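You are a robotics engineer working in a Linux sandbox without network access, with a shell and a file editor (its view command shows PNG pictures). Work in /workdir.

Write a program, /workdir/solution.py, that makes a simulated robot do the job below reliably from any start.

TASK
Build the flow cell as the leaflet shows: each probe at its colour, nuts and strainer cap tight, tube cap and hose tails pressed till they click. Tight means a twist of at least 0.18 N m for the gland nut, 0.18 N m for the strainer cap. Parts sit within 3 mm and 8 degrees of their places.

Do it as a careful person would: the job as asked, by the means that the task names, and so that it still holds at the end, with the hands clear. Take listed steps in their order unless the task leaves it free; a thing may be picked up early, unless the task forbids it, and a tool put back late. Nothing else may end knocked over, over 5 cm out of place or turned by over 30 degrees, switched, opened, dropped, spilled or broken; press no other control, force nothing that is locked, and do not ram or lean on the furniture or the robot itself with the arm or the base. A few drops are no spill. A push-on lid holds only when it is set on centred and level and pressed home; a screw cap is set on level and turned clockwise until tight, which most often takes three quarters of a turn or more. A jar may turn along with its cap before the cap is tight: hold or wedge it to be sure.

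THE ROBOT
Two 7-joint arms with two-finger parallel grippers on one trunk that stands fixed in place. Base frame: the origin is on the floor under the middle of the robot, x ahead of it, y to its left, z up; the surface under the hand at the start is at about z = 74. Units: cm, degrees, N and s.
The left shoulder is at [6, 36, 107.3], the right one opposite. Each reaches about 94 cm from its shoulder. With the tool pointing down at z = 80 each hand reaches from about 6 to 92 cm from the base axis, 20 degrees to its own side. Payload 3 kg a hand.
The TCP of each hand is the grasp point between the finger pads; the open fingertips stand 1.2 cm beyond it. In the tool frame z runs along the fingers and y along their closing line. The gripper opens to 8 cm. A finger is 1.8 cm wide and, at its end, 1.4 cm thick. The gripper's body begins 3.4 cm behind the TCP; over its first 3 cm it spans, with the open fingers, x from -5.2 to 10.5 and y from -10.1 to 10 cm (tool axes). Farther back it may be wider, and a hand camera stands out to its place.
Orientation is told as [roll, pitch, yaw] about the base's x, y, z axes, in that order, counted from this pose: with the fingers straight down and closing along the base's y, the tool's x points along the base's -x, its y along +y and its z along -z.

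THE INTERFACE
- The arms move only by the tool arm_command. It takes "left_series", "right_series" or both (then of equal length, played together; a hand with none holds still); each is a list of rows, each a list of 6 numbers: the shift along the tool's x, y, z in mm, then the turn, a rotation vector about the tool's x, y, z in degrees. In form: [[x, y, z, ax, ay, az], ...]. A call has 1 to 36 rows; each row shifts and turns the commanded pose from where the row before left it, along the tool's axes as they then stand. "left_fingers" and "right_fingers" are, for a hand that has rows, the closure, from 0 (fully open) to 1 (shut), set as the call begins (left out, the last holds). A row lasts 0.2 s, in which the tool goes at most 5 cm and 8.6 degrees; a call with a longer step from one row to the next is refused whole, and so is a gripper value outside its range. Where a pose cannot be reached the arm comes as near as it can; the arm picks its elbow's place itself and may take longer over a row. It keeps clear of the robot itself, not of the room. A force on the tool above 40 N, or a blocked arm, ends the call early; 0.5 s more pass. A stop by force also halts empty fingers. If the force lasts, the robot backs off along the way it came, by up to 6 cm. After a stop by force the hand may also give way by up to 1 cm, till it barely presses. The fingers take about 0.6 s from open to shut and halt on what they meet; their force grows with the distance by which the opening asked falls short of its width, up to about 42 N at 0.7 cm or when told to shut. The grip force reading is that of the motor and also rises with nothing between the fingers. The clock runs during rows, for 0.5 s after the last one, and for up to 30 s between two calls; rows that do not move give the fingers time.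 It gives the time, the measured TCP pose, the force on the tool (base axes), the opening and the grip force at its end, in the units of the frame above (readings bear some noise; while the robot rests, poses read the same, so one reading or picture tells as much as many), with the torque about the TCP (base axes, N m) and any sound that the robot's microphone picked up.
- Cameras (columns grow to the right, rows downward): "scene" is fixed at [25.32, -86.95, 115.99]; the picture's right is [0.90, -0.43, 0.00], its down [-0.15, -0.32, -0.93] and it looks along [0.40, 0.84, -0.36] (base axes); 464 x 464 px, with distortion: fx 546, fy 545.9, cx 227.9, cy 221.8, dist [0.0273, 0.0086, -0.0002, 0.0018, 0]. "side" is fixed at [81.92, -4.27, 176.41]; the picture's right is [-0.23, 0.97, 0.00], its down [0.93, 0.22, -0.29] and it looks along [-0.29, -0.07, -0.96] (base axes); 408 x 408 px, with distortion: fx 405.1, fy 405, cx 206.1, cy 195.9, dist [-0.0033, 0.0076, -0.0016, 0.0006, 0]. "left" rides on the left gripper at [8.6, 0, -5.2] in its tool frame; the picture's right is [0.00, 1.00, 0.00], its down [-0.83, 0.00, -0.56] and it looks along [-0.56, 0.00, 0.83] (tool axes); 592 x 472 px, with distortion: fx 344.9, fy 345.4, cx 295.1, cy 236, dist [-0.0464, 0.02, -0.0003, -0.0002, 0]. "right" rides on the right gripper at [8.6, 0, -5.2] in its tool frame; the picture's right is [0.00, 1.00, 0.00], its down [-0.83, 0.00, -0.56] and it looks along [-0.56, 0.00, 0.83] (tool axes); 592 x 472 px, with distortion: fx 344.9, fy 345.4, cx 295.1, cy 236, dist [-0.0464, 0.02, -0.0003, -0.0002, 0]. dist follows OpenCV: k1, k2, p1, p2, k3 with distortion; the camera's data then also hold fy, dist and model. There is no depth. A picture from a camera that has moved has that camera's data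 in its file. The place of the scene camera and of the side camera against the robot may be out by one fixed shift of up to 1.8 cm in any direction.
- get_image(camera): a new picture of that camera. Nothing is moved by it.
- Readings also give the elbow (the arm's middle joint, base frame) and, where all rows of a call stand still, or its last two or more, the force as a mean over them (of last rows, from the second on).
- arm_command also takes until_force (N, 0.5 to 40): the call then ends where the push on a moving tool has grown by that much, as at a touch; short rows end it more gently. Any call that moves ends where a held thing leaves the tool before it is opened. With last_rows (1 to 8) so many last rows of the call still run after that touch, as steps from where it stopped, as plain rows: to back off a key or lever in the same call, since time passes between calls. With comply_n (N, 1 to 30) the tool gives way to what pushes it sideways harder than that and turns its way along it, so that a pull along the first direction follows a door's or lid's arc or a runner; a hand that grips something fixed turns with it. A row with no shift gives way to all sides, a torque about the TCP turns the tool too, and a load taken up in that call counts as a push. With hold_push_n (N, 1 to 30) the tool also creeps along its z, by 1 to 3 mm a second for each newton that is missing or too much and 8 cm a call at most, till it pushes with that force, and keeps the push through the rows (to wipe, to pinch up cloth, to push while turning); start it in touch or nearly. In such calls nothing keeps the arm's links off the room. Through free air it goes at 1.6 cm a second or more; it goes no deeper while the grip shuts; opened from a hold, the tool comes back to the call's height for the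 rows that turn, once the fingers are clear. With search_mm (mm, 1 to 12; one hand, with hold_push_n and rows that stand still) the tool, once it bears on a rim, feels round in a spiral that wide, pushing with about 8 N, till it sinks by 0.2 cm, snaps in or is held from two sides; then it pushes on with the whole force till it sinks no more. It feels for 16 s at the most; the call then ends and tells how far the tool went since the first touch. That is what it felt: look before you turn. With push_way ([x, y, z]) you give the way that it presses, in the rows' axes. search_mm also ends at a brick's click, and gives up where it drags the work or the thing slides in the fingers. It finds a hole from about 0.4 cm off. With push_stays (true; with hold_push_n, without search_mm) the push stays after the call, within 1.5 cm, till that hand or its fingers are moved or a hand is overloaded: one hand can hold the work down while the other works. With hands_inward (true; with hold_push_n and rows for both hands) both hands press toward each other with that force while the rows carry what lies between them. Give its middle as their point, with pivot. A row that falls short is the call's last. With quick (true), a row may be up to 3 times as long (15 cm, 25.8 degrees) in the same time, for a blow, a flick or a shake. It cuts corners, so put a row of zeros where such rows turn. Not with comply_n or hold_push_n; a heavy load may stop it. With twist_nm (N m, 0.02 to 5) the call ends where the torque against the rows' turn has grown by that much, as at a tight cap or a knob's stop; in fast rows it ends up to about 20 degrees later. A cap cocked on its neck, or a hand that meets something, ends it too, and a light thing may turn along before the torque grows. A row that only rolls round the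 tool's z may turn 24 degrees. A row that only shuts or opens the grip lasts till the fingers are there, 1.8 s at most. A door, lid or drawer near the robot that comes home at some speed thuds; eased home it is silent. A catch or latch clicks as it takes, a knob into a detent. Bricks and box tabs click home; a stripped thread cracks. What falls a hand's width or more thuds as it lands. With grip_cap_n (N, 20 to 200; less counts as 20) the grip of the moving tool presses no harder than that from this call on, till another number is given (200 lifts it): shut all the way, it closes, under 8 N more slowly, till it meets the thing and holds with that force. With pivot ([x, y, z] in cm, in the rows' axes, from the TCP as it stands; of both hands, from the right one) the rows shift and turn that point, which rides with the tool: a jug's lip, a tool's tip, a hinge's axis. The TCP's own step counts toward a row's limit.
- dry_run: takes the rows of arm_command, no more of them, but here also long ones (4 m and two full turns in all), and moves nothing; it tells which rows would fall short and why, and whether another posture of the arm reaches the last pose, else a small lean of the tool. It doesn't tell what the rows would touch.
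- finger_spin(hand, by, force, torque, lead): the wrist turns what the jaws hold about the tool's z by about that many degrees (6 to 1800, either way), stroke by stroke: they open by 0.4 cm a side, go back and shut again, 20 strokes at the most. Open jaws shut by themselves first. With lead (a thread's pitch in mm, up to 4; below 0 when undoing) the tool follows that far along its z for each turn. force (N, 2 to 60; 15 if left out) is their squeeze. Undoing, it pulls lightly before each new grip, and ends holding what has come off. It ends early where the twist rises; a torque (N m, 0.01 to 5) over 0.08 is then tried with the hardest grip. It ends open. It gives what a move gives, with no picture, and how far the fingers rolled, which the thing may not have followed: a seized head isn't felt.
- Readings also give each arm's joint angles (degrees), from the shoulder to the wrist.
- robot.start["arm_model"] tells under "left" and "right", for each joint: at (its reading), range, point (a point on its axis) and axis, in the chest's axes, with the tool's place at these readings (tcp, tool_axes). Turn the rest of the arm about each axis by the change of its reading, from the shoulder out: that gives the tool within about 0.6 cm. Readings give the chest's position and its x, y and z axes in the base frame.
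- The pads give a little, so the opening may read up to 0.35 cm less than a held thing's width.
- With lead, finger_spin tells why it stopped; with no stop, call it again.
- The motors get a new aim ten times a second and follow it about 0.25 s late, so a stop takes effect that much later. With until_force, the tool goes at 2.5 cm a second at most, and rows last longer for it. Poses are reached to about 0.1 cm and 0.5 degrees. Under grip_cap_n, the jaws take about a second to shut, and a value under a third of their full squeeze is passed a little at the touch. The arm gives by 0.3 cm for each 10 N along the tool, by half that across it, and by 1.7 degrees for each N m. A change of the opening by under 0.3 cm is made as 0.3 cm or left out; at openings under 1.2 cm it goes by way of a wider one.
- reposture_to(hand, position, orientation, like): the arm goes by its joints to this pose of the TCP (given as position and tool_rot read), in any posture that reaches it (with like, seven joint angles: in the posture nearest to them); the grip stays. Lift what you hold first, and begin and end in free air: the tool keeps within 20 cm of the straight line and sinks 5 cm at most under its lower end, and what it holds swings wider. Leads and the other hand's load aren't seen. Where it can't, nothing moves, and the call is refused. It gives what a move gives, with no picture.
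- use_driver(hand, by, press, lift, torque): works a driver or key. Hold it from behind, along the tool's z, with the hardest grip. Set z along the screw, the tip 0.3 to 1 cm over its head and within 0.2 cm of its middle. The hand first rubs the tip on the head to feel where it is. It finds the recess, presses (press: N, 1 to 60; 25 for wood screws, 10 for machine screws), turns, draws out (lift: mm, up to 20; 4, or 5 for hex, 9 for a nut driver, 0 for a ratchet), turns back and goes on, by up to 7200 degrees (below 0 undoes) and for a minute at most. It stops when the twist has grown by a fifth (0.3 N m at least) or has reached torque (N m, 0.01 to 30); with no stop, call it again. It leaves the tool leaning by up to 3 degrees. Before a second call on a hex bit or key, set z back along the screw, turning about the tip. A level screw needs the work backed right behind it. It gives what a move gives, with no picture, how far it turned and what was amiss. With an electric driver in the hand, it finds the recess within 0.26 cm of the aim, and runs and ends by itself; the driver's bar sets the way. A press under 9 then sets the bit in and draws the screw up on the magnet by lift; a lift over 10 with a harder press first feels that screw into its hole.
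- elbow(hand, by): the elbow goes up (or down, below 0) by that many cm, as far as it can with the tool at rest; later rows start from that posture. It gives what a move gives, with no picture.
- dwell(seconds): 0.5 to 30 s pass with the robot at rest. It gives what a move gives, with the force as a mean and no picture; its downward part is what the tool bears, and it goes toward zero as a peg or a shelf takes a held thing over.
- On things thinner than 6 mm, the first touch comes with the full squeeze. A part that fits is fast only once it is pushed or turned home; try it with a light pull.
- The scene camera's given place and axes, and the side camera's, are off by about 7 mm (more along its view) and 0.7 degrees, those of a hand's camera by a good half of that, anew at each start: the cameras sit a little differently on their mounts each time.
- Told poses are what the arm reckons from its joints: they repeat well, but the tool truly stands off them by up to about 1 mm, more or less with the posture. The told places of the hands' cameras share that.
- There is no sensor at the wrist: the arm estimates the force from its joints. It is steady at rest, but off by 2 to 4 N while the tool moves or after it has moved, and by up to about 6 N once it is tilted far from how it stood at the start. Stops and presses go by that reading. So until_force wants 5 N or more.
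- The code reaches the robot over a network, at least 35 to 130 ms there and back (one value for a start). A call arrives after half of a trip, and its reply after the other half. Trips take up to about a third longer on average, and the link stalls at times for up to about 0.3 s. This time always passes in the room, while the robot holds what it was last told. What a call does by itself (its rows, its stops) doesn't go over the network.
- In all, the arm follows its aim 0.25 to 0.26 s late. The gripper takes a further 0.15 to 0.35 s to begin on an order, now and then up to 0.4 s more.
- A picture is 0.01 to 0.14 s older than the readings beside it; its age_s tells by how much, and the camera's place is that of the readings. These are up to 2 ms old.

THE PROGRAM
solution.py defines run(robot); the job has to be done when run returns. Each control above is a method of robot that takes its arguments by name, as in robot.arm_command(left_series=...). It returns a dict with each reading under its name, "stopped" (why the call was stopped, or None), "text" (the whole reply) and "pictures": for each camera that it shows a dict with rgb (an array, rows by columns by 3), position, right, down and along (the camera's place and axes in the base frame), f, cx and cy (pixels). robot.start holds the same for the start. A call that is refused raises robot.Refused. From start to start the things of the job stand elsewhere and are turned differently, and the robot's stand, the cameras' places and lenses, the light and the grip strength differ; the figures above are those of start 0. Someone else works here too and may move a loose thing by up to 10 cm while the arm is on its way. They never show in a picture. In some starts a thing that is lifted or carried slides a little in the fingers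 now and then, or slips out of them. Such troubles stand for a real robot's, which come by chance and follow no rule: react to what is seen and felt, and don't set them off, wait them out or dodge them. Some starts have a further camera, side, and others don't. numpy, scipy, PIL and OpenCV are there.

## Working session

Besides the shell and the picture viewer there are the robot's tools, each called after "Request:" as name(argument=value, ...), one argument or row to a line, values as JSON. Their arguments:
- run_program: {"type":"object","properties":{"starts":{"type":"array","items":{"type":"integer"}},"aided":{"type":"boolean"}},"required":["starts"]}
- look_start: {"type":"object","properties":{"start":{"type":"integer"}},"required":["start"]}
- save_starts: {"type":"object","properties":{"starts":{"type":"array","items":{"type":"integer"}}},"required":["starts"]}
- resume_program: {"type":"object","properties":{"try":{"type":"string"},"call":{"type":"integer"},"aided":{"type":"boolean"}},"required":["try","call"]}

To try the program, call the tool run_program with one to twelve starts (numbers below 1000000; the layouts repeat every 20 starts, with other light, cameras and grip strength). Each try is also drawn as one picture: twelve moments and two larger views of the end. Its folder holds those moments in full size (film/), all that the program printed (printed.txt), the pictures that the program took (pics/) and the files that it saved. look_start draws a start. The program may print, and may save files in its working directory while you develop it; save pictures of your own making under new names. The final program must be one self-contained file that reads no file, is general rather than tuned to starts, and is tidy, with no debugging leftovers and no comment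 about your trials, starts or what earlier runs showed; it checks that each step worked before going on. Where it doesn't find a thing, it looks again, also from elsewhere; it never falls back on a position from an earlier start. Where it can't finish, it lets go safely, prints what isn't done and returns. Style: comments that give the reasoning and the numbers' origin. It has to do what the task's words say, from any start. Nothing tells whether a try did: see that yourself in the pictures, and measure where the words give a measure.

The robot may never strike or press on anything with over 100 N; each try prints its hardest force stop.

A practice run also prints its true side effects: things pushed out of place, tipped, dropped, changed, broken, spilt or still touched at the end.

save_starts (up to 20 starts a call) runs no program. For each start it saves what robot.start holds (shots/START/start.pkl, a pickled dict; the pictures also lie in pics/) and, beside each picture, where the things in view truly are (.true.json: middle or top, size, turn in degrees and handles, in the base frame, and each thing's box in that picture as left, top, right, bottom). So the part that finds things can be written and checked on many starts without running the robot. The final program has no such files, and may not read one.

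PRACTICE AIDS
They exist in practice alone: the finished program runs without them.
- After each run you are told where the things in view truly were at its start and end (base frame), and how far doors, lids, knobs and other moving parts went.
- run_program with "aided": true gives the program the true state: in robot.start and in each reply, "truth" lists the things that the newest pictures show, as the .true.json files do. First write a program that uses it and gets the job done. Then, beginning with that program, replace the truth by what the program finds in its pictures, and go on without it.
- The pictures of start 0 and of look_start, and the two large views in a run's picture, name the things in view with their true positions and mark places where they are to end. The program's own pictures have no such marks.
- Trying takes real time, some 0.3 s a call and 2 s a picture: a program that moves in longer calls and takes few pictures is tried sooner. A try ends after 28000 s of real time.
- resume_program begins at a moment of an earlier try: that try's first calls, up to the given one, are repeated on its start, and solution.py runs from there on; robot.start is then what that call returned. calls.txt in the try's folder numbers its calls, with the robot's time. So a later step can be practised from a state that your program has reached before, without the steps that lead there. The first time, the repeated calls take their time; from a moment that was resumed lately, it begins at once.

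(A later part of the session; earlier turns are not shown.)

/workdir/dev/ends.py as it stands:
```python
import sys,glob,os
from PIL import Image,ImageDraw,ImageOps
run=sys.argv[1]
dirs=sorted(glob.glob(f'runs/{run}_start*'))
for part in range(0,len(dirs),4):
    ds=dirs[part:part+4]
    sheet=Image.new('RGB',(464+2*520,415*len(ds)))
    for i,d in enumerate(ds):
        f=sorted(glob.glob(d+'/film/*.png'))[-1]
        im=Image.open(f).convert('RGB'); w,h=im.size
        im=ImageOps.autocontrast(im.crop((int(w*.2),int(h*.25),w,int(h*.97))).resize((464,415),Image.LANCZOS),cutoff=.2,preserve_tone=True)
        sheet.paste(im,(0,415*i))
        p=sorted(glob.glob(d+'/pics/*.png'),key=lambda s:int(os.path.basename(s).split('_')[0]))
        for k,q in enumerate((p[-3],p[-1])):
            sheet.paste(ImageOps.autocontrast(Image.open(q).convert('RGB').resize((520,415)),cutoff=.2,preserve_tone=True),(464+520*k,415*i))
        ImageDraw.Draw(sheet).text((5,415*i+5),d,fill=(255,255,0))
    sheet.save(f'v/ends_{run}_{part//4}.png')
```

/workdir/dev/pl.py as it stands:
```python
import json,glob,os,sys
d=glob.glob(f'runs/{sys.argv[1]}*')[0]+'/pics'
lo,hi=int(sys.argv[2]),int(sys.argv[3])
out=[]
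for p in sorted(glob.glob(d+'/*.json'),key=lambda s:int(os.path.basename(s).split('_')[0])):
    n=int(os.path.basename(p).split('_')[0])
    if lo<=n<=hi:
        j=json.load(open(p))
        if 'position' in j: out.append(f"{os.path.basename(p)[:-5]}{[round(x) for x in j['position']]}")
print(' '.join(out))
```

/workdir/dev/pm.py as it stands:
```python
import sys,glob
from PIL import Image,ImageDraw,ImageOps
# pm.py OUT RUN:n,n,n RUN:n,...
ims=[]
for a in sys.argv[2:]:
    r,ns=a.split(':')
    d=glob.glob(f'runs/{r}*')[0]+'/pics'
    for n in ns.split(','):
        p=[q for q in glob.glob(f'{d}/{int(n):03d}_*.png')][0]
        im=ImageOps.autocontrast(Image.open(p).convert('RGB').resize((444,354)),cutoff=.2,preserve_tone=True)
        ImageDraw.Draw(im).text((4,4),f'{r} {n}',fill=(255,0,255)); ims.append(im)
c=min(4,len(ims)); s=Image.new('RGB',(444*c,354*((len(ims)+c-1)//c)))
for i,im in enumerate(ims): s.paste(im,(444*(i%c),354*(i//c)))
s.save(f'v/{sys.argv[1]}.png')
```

View /workdir/v/a.png

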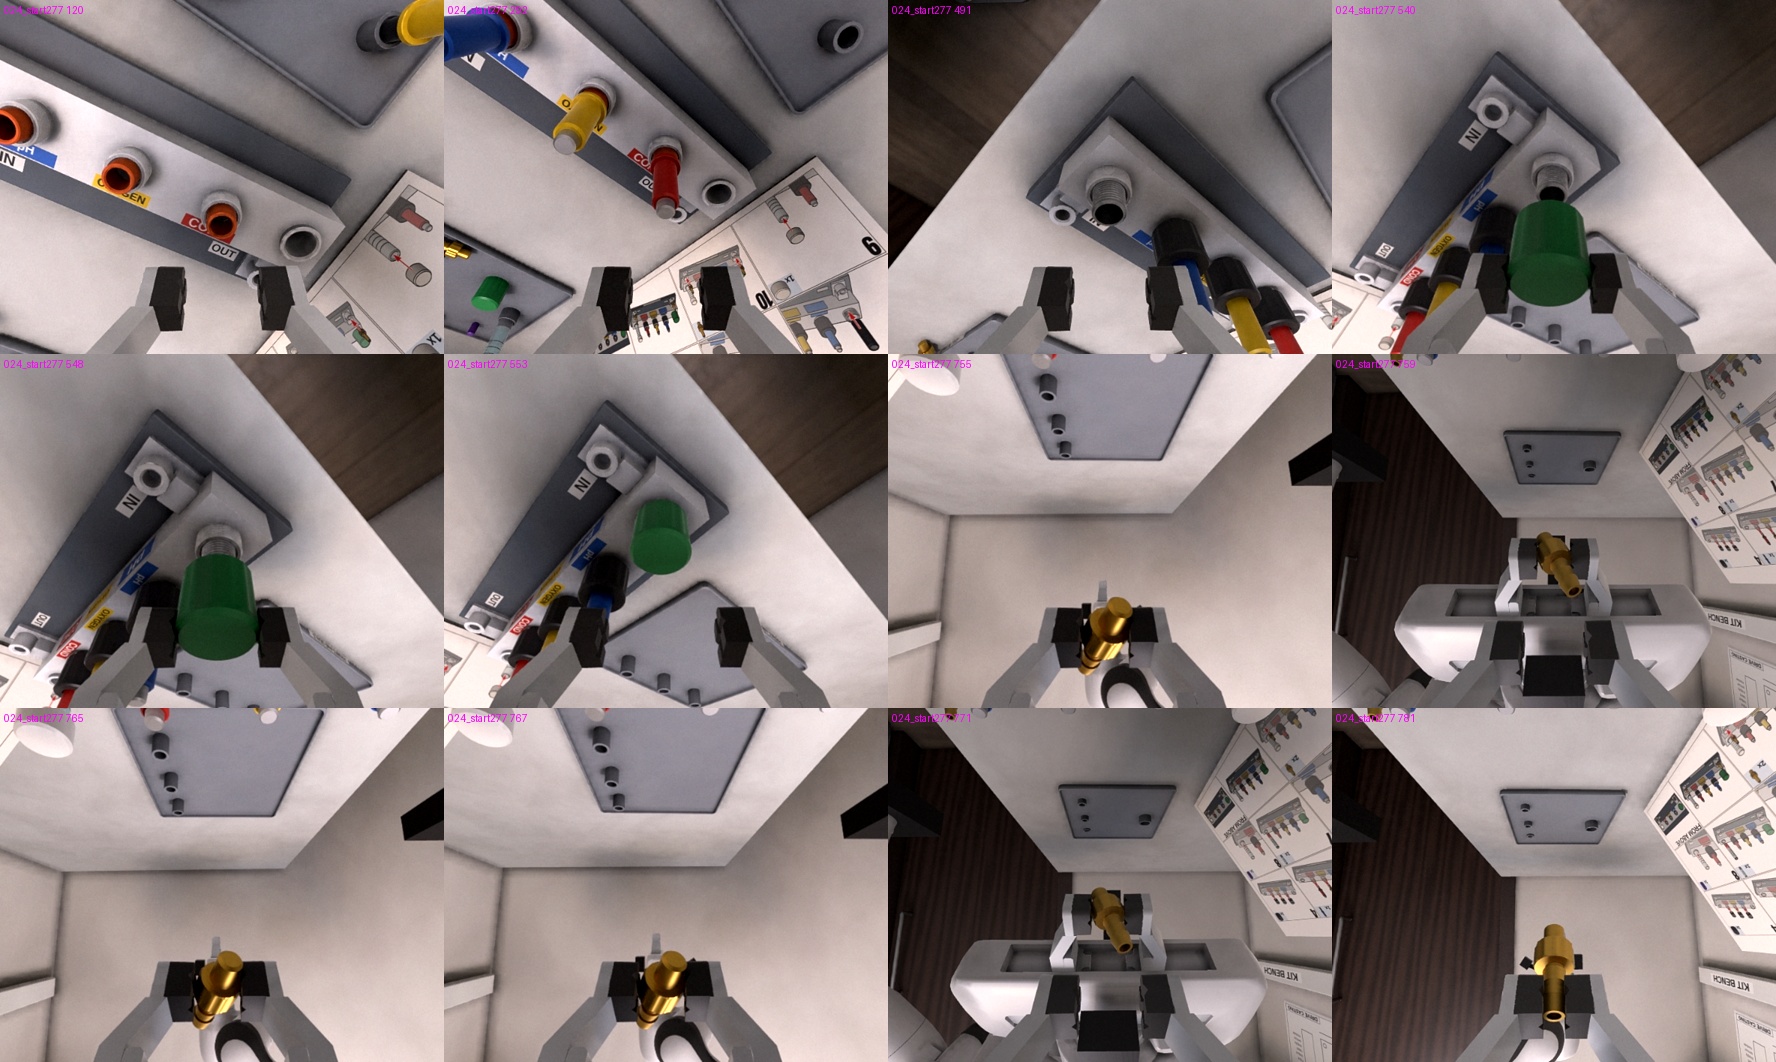

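View /workdir/v/b.png

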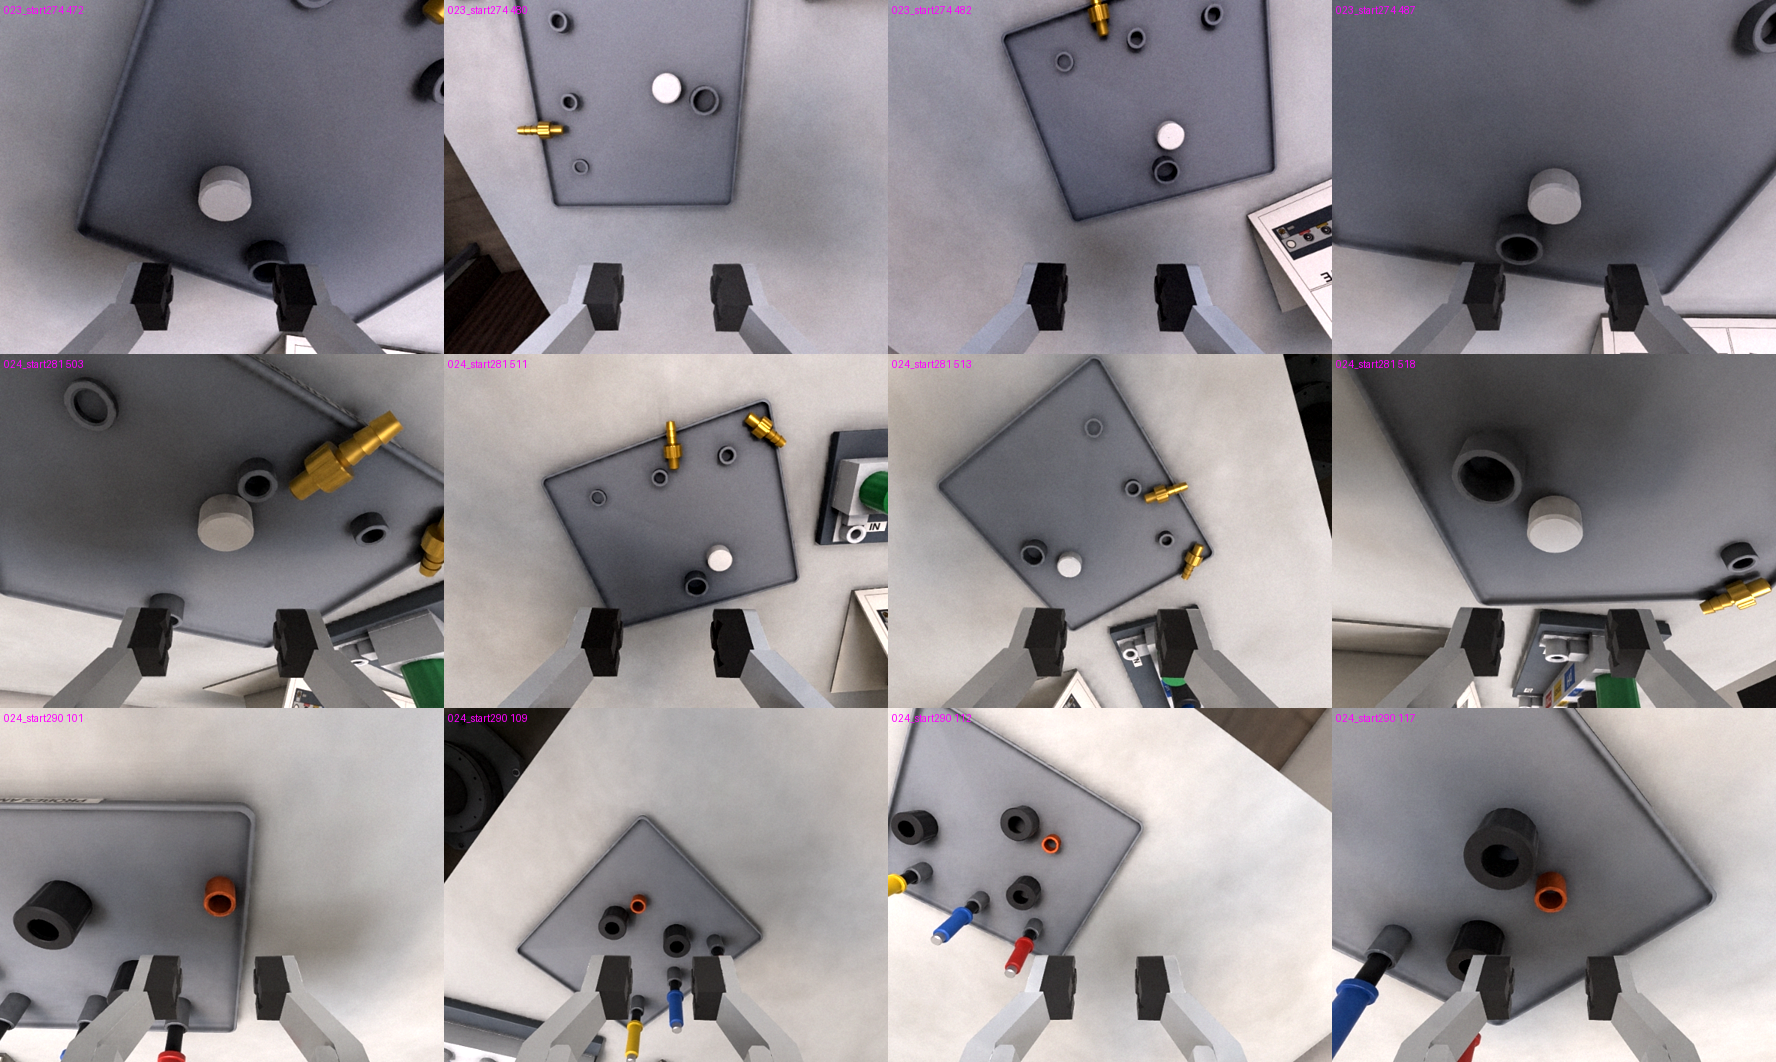

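```bash
cd /workdir; cmp solution.py final_023.py && echo same
```

```text
same
```

Request:
run_program(
  starts=[292,293,298,299],
  aided=false,
)

```text
start 292: the program ran to its end; ended at 884 s after 566 calls; force stops 0; side effects: none; picture: runs/025_start292/film.png
truly, at the start (base frame, cm): flow cell block middle [67.7, -6.7, 76.9], turned -93.0 degrees; probe seal middle [73.1, 20.9, 74.8], turned -116.0 degrees; acidity probe middle [68.1, 23.0, 78.9], turned -90.0 degrees; probe seal middle [50.1, 32.6, 74.8], turned -98.0 degrees; oxygen probe middle [68.1, 16.0, 78.9], turned -90.0 degrees; probe seal middle [73.3, 12.8, 74.8], turned -126.0 degrees; conductivity probe middle [68.1, 30.0, 78.9], turned -90.0 degrees; strainer screen middle [66.6, -32.3, 77.2], turned 27.0 degrees; sight tube middle [67.6, -36.5, 79.3], turned -94.0 degrees; meter float middle [55.7, -46.4, 75.4], turned -165.0 degrees; gland nut middle [64.1, 27.8, 75.8], turned 2.0 degrees; gland nut middle [61.5, 23.0, 75.8], turned -90.0 degrees; gland nut middle [57.8, 15.4, 75.8], turned -15.0 degrees; strainer cap middle [58.9, -32.5, 76.1], turned -95.0 degrees; tube cap middle [65.6, -42.6, 75.2], turned 130.0 degrees; hose tail middle [49.6, -29.0, 74.9], turned 176.0 degrees
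truly, at the end (base frame, cm): flow cell block middle [67.7, -6.7, 76.9], turned -93.0 degrees; probe seal middle [68.3, -12.8, 79.9], turned 3.0 degrees; acidity probe middle [69.1, -0.8, 80.9], turned -105.0 degrees; probe seal middle [69.0, -0.8, 79.9], turned -121.0 degrees; oxygen probe middle [68.7, -6.8, 80.9], turned -115.0 degrees; probe seal middle [68.7, -6.8, 79.9], turned 73.0 degrees; conductivity probe middle [68.3, -12.8, 80.9], turned -113.0 degrees; sight tube middle [68.0, -18.7, 80.6], turned -85.0 degrees; meter float middle [68.1, -18.8, 79.3], turned -153.0 degrees; gland nut middle [68.3, -12.8, 80.2], turned -116.0 degrees; gland nut middle [68.7, -6.8, 80.2], turned -112.0 degrees; gland nut middle [69.0, -0.8, 80.2], turned -36.0 degrees; strainer cap middle [69.3, 5.2, 80.0], turned -76.0 degrees; tube cap middle [68.0, -18.7, 85.2], turned 146.0 degrees; hose tail middle [63.0, -18.5, 78.2], turned -162.0 degrees; hose tail middle [64.3, 5.5, 78.2], turned -90.0 degrees
At the hose tail at the out port: the hose tail is no longer where it was
The flow cell is built.

start 293: the program ran to its end; ended at 892 s after 576 calls; force stops 0; side effects: none; picture: runs/025_start293/film.png
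truly, at the start (base frame, cm): flow cell block middle [70.0, 13.8, 76.9], turned -83.0 degrees; probe seal middle [61.1, 41.8, 75.3], turned 104.0 degrees; acidity probe middle [73.1, 43.0, 78.9], turned -90.0 degrees; probe seal middle [59.9, 45.8, 75.3], turned -15.0 degrees; oxygen probe middle [73.1, 36.0, 78.9], turned -90.0 degrees; probe seal middle [72.6, 56.2, 74.8], turned 101.0 degrees; conductivity probe middle [73.1, 50.0, 78.9], turned -90.0 degrees; strainer screen middle [73.2, -24.3, 77.2], turned 135.0 degrees; sight tube middle [73.1, -17.0, 79.3], turned -90.0 degrees; meter float middle [72.1, -20.8, 75.4], turned -157.0 degrees; gland nut middle [66.4, 51.6, 75.8], turned 31.0 degrees; gland nut middle [68.6, 45.1, 75.8], turned -85.0 degrees; gland nut middle [62.5, 36.9, 75.8], turned -29.0 degrees; strainer cap middle [67.6, -11.5, 76.1], turned -41.0 degrees; tube cap middle [65.4, -18.5, 75.2], turned 76.0 degrees; hose tail middle [54.8, -6.2, 75.1], turned 179.0 degrees
truly, at the end (base frame, cm): flow cell block middle [69.9, 13.8, 76.9], turned -83.0 degrees; probe seal middle [70.1, 19.9, 79.9], turned 96.0 degrees; acidity probe middle [70.1, 19.9, 80.9], turned -106.0 degrees; probe seal middle [70.9, 13.9, 79.9], turned -54.0 degrees; oxygen probe middle [70.9, 13.9, 80.9], turned -113.0 degrees; probe seal middle [71.7, 8.0, 79.9], turned 146.0 degrees; conductivity probe middle [71.7, 7.9, 80.9], turned -127.0 degrees; strainer screen middle [69.3, 25.8, 78.5], turned -135.0 degrees; sight tube middle [72.4, 2.1, 80.6], turned -84.0 degrees; gland nut middle [71.7, 8.0, 80.2], turned -26.0 degrees; gland nut middle [70.9, 13.9, 80.2], turned -135.0 degrees; gland nut middle [70.1, 19.9, 80.2], turned -57.0 degrees; strainer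 cap middle [69.4, 25.8, 80.0], turned -23.0 degrees; tube cap middle [72.4, 2.1, 85.2], turned 84.0 degrees; hose tail middle [67.5, 1.4, 78.2], turned 45.0 degrees; hose tail middle [64.4, 25.2, 78.2], turned -22.0 degrees
The flow cell is built.

start 298: the program ran to its end; ended at 890 s after 569 calls; force stops 0; side effects: none; picture: runs/025_start298/film.png
truly, at the start (base frame, cm): flow cell block middle [69.5, -7.9, 76.9], turned -90.0 degrees; probe seal middle [65.5, 9.9, 74.8], turned -99.0 degrees; acidity probe middle [73.1, 23.0, 78.9], turned -90.0 degrees; probe seal middle [65.5, 36.1, 74.8], turned -164.0 degrees; oxygen probe middle [73.1, 16.0, 78.9], turned -90.0 degrees; probe seal middle [57.9, 33.4, 75.3], turned -180.0 degrees; conductivity probe middle [73.1, 30.0, 78.9], turned -90.0 degrees; strainer screen middle [74.5, -46.5, 77.2], turned 39.0 degrees; sight tube middle [73.8, -36.4, 79.3], turned -81.0 degrees; meter float middle [71.2, -30.5, 75.4], turned 137.0 degrees; gland nut middle [68.2, 28.7, 75.8], turned 63.0 degrees; gland nut middle [66.5, 23.0, 75.8], turned -90.0 degrees; gland nut middle [66.5, 16.0, 75.8], turned -90.0 degrees; strainer cap middle [66.6, -32.9, 76.1], turned -81.0 degrees; tube cap middle [69.5, -43.3, 75.2], turned 128.0 degrees; hose tail middle [61.8, -27.0, 75.5], turned -69.0 degrees
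truly, at the end (base frame, cm): flow cell block middle [69.5, -7.9, 76.9], turned -90.0 degrees; acidity probe middle [70.6, -1.9, 80.9], turned -105.0 degrees; probe seal middle [70.5, -7.9, 79.9], turned -136.0 degrees; oxygen probe middle [70.5, -7.9, 80.9], turned -113.0 degrees; probe seal middle [70.6, -1.9, 79.9], turned 158.0 degrees; conductivity probe middle [70.6, -13.9, 80.9], turned -113.0 degrees; strainer screen middle [70.5, 4.1, 78.5], turned 62.0 degrees; sight tube middle [70.6, -19.9, 80.6], turned -76.0 degrees; meter float middle [70.5, -19.9, 79.3], turned 135.0 degrees; gland nut middle [70.5, -13.9, 80.2], turned 44.0 degrees; gland nut middle [70.5, -7.9, 80.2], turned -125.0 degrees; gland nut middle [70.5, -1.9, 80.2], turned -116.0 degrees; strainer cap middle [70.5, 4.1, 80.0], turned -61.0 degrees; tube cap middle [70.6, -19.9, 85.2], turned 142.0 degrees; hose tail middle [65.6, -19.9, 78.2], turned -2.0 degrees; hose tail middle [65.5, 4.1, 78.2], turned -46.0 degrees
The flow cell is built.

start 299: the program ran to its end; ended at 917 s after 569 calls; force stops 0; side effects: none; picture: runs/025_start299/film.png
truly, at the start (base frame, cm): flow cell block middle [65.3, 3.3, 76.9], turned -105.0 degrees; probe seal middle [49.5, 40.6, 74.8], turned 56.0 degrees; acidity probe middle [68.1, 33.0, 78.9], turned -90.0 degrees; probe seal middle [48.2, 22.4, 74.8], turned 76.0 degrees; oxygen probe middle [68.1, 26.0, 78.9], turned -90.0 degrees; probe seal middle [73.4, 31.2, 74.8], turned -119.0 degrees; conductivity probe middle [68.1, 40.0, 78.9], turned -90.0 degrees; strainer screen middle [60.1, -32.8, 77.2], turned -19.0 degrees; sight tube middle [68.9, -27.5, 79.3], turned -88.0 degrees; meter float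 middle [69.2, -34.4, 75.4], turned -44.0 degrees; gland nut middle [58.5, 39.0, 75.8], turned -7.0 degrees; gland nut middle [61.5, 33.0, 75.8], turned -90.0 degrees; gland nut middle [61.9, 27.6, 75.8], turned -154.0 degrees; strainer cap middle [59.5, -24.5, 76.1], turned 177.0 degrees; tube cap middle [64.3, -36.6, 75.2], turned 92.0 degrees; hose tail middle [57.6, -18.6, 75.4], turned 126.0 degrees
truly, at the end (base frame, cm): flow cell block middle [65.2, 3.3, 76.9], turned -105.0 degrees; probe seal middle [67.8, 8.9, 79.9], turned 11.0 degrees; acidity probe middle [67.8, 8.9, 80.9], turned -113.0 degrees; probe seal middle [64.7, -2.7, 79.9], turned 134.0 degrees; oxygen probe middle [66.3, 3.0, 80.9], turned -104.0 degrees; probe seal middle [66.2, 3.0, 79.9], turned -170.0 degrees; conductivity probe middle [64.7, -2.7, 80.9], turned -153.0 degrees; strainer screen middle [69.3, 14.7, 78.5], turned -32.0 degrees; sight tube middle [63.2, -8.6, 80.6], turned -74.0 degrees; meter float middle [63.1, -8.5, 79.3], turned -24.0 degrees; gland nut middle [67.7, 8.9, 80.2], turned -86.0 degrees; gland nut middle [64.7, -2.7, 80.2], turned 146.0 degrees; gland nut middle [66.2, 3.1, 80.2], turned 170.0 degrees; strainer cap middle [69.3, 14.7, 80.0], turned 158.0 degrees; tube cap middle [63.2, -8.6, 85.2], turned 61.0 degrees; hose tail middle [58.3, -7.3, 78.2], turned -119.0 degrees
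The flow cell is built.
```

```bash
cd /workdir; python3 dev/ends.py 025; python3 dev/pl.py 025_start292 395 470; echo; python3 dev/pl.py 025_start293 440 520; echo; python3 dev/pl.py 025_start298 110 240; echo; python3 dev/pl.py 023_start268 95 210
```

```text
397_right[65, -2, 92] 399_right[65, -2, 90] 403_right[65, -2, 93] 407_right[76, 11, 91] 436_right[77, 9, 92] 440_right[59, -39, 93] 446_right[60, -40, 93] 449_right[60, -23, 95] 451_right[60, -23, 93] 455_right[61, -23, 94] 458_right[47, -49, 87] 465_right[47, -48, 87] 468_right[61, -23, 95] 470_right[61, -23, 93]

454_left[68, 17, 92] 459_right[66, -22, 93] 466_right[66, -23, 93] 470_right[66, -4, 95] 472_right[67, -4, 93] 475_right[66, -4, 93] 479_right[66, -4, 95] 482_right[65, -25, 87] 488_right[65, -25, 87] 492_right[66, -4, 95] 494_right[66, -4, 93] 500_right[73, 2, 98] 503_right[58, -23, 86] 509_right[59, -24, 86] 512_right[66, -4, 94] 514_right[66, -4, 93] 517_right[66, -4, 92]

111_right[66, 1, 87] 117_right[66, 1, 87] 123_right[64, -20, 90] 125_right[64, -20, 88] 130_right[64, -20, 92] 135_left[66, 27, 92] 142_left[65, 27, 92] 147_left[64, 4, 95] 150_left[64, 4, 93] 154_left[65, 4, 94] 158_left[66, 20, 92] 164_left[66, 21, 92] 170_left[66, 0, 95] 172_left[66, 0, 93] 176_left[66, 0, 94] 180_left[64, 33, 90] 186_left[64, 34, 90] 191_left[64, -7, 94] 194_left[64, -7, 92] 198_left[64, -7, 92] 202_left[60, 22, 87] 209_left[60, 21, 88] 212_left[64, 4, 96] 214_left[64, 4, 94] 217_left[64, 4, 94] 220_left[64, 4, 94] 225_left[64, 4, 92] 229_left[67, -10, 91]

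095_left[56, 2, 87] 099_left[56, 2, 87] 103_left[56, 2, 91] 108_left[49, 36, 87] 115_left[48, 35, 87] 119_left[51, -2, 89] 121_left[51, -2, 88] 126_left[51, -2, 91] 130_left[60, 27, 92] 137_left[60, 27, 92] 141_left[61, 6, 95] 143_left[61, 6, 93] 148_left[61, 6, 94] 151_left[61, 22, 92] 158_left[60, 21, 92] 162_left[56, 2, 95] 164_left[56, 2, 93] 169_left[56, 2, 94] 172_left[60, 34, 92] 179_left[60, 33, 92] 183_left[51, -2, 95] 185_left[51, -2, 93] 190_left[51, -2, 94] 193_left[53, 19, 87] 200_left[53, 19, 87] 203_left[60, 6, 96] 205_left[61, 6, 94] 209_left[61, 6, 93]
```

View /workdir/v/ends_025_0.png

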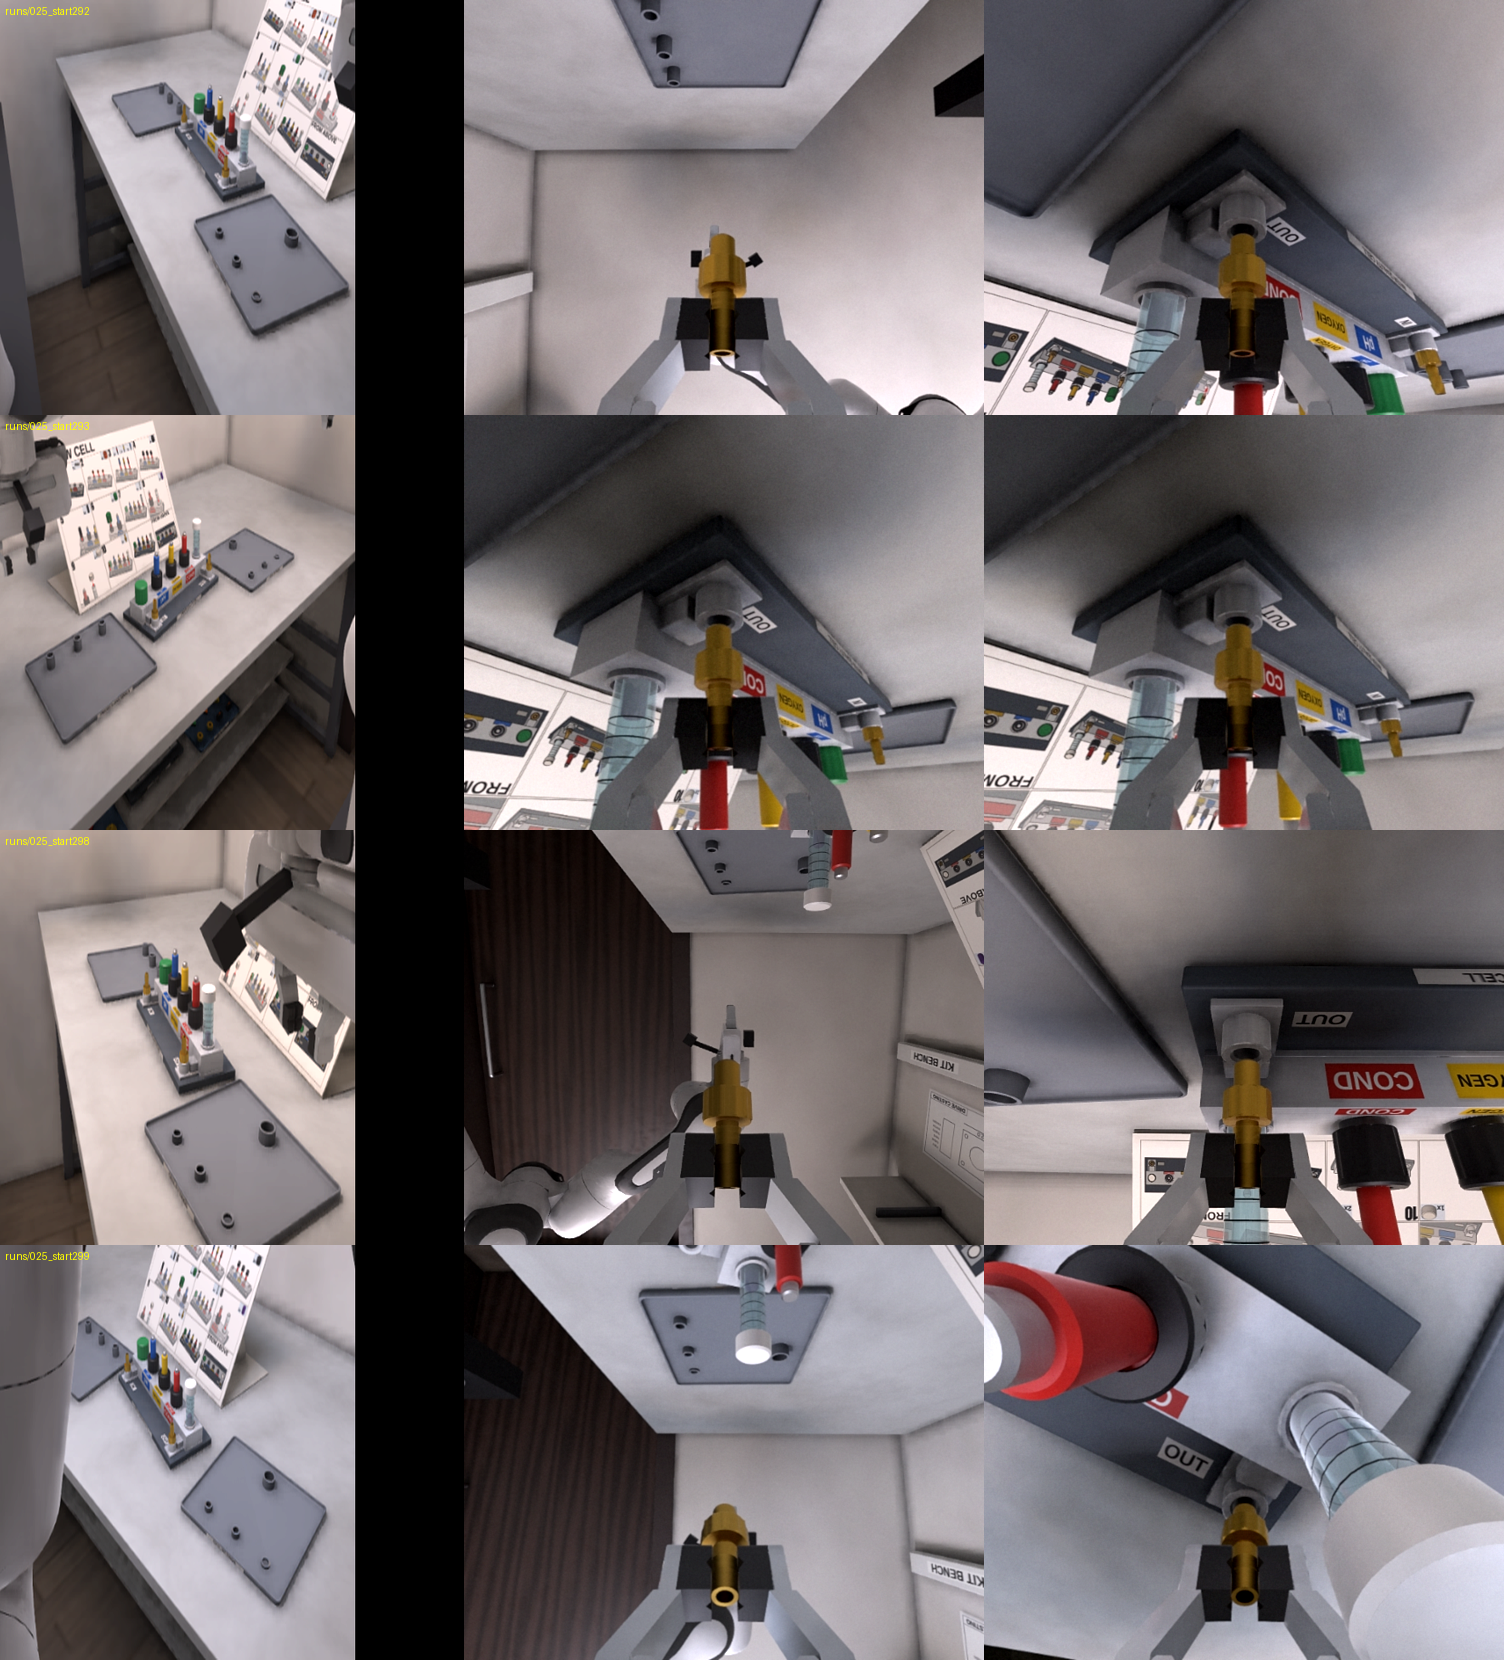

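```bash
cd /workdir; python3 dev/pm.py a 025_start292:397,399 025_start293:494,500 025_start298:130,198 023_start268:126,190; cmp solution.py final_023.py && cmp solution.py runs/025_start299/solution.py && echo "solution.py is the file that was tried"; cat runs/02[345]_start*/printed.txt | sort | uniq -c | sort -rn; grep -c "" solution.py; tail -12 solution.py
```

```text
solution.py is the file that was tried
     20 The flow cell is built.
      2 At the yellow probe at probe port 2: the yellow probe slipped out of the left hand
      2 At the tube cap at the sight port: the fingers shut to 0.0 cm, but the tube cap is 2.7 wide
      2 At the sight tube at the sight port: the sight tube slipped out of the right hand
      1 At the strainer cap at the strainer port: the strainer cap slipped out of the right hand
      1 At the seal at probe port 3: the fingers shut to 0.0 cm, but the seal is 1.7 wide
      1 At the seal at probe port 2: the blue probe slid in the left hand
      1 At the screen at the strainer port: the screen slipped out of the right hand
      1 At the nut at probe port 3: the nut slipped out of the left hand
      1 At the nut at probe port 3: the nut is no longer where it was
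      1 At the nut at probe port 2: the nut slipped out of the left hand
      1 At the nut at probe port 1: the nut slipped out of the left hand
      1 At the hose tail at the out port: the hose tail slipped out of the right hand
      1 At the hose tail at the out port: the hose tail is no longer where it was
      1 At the hose tail at the out port: the hands met too early
2445
            self.attempt("Parking", arm.park, self.bench.obstacles())


def run(robot):
    job = Job(robot)
    try:
        job.build()
    except Exception as reason:     # whatever it is, the hands must still let go and stand back
        print(f"Stopping: {reason}.")
    job.stand_back()
    undone = [str(seat) for seat in job.seats if not seat.done] if job.seats else ["everything"]
    print("Not done: " + "; ".join(undone) if undone else "The flow cell is built.")
```

View /workdir/v/a.png

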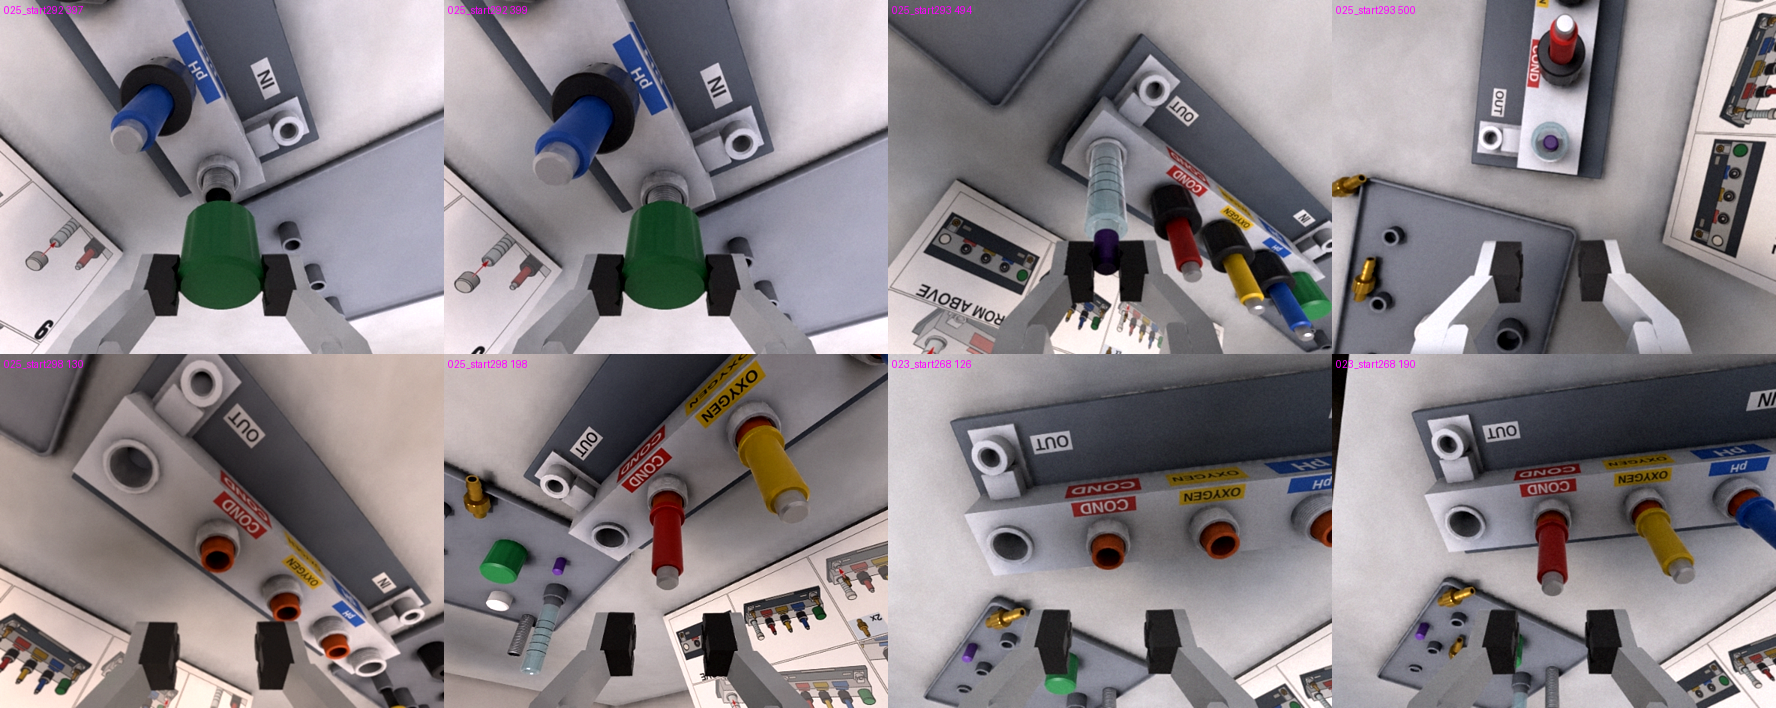

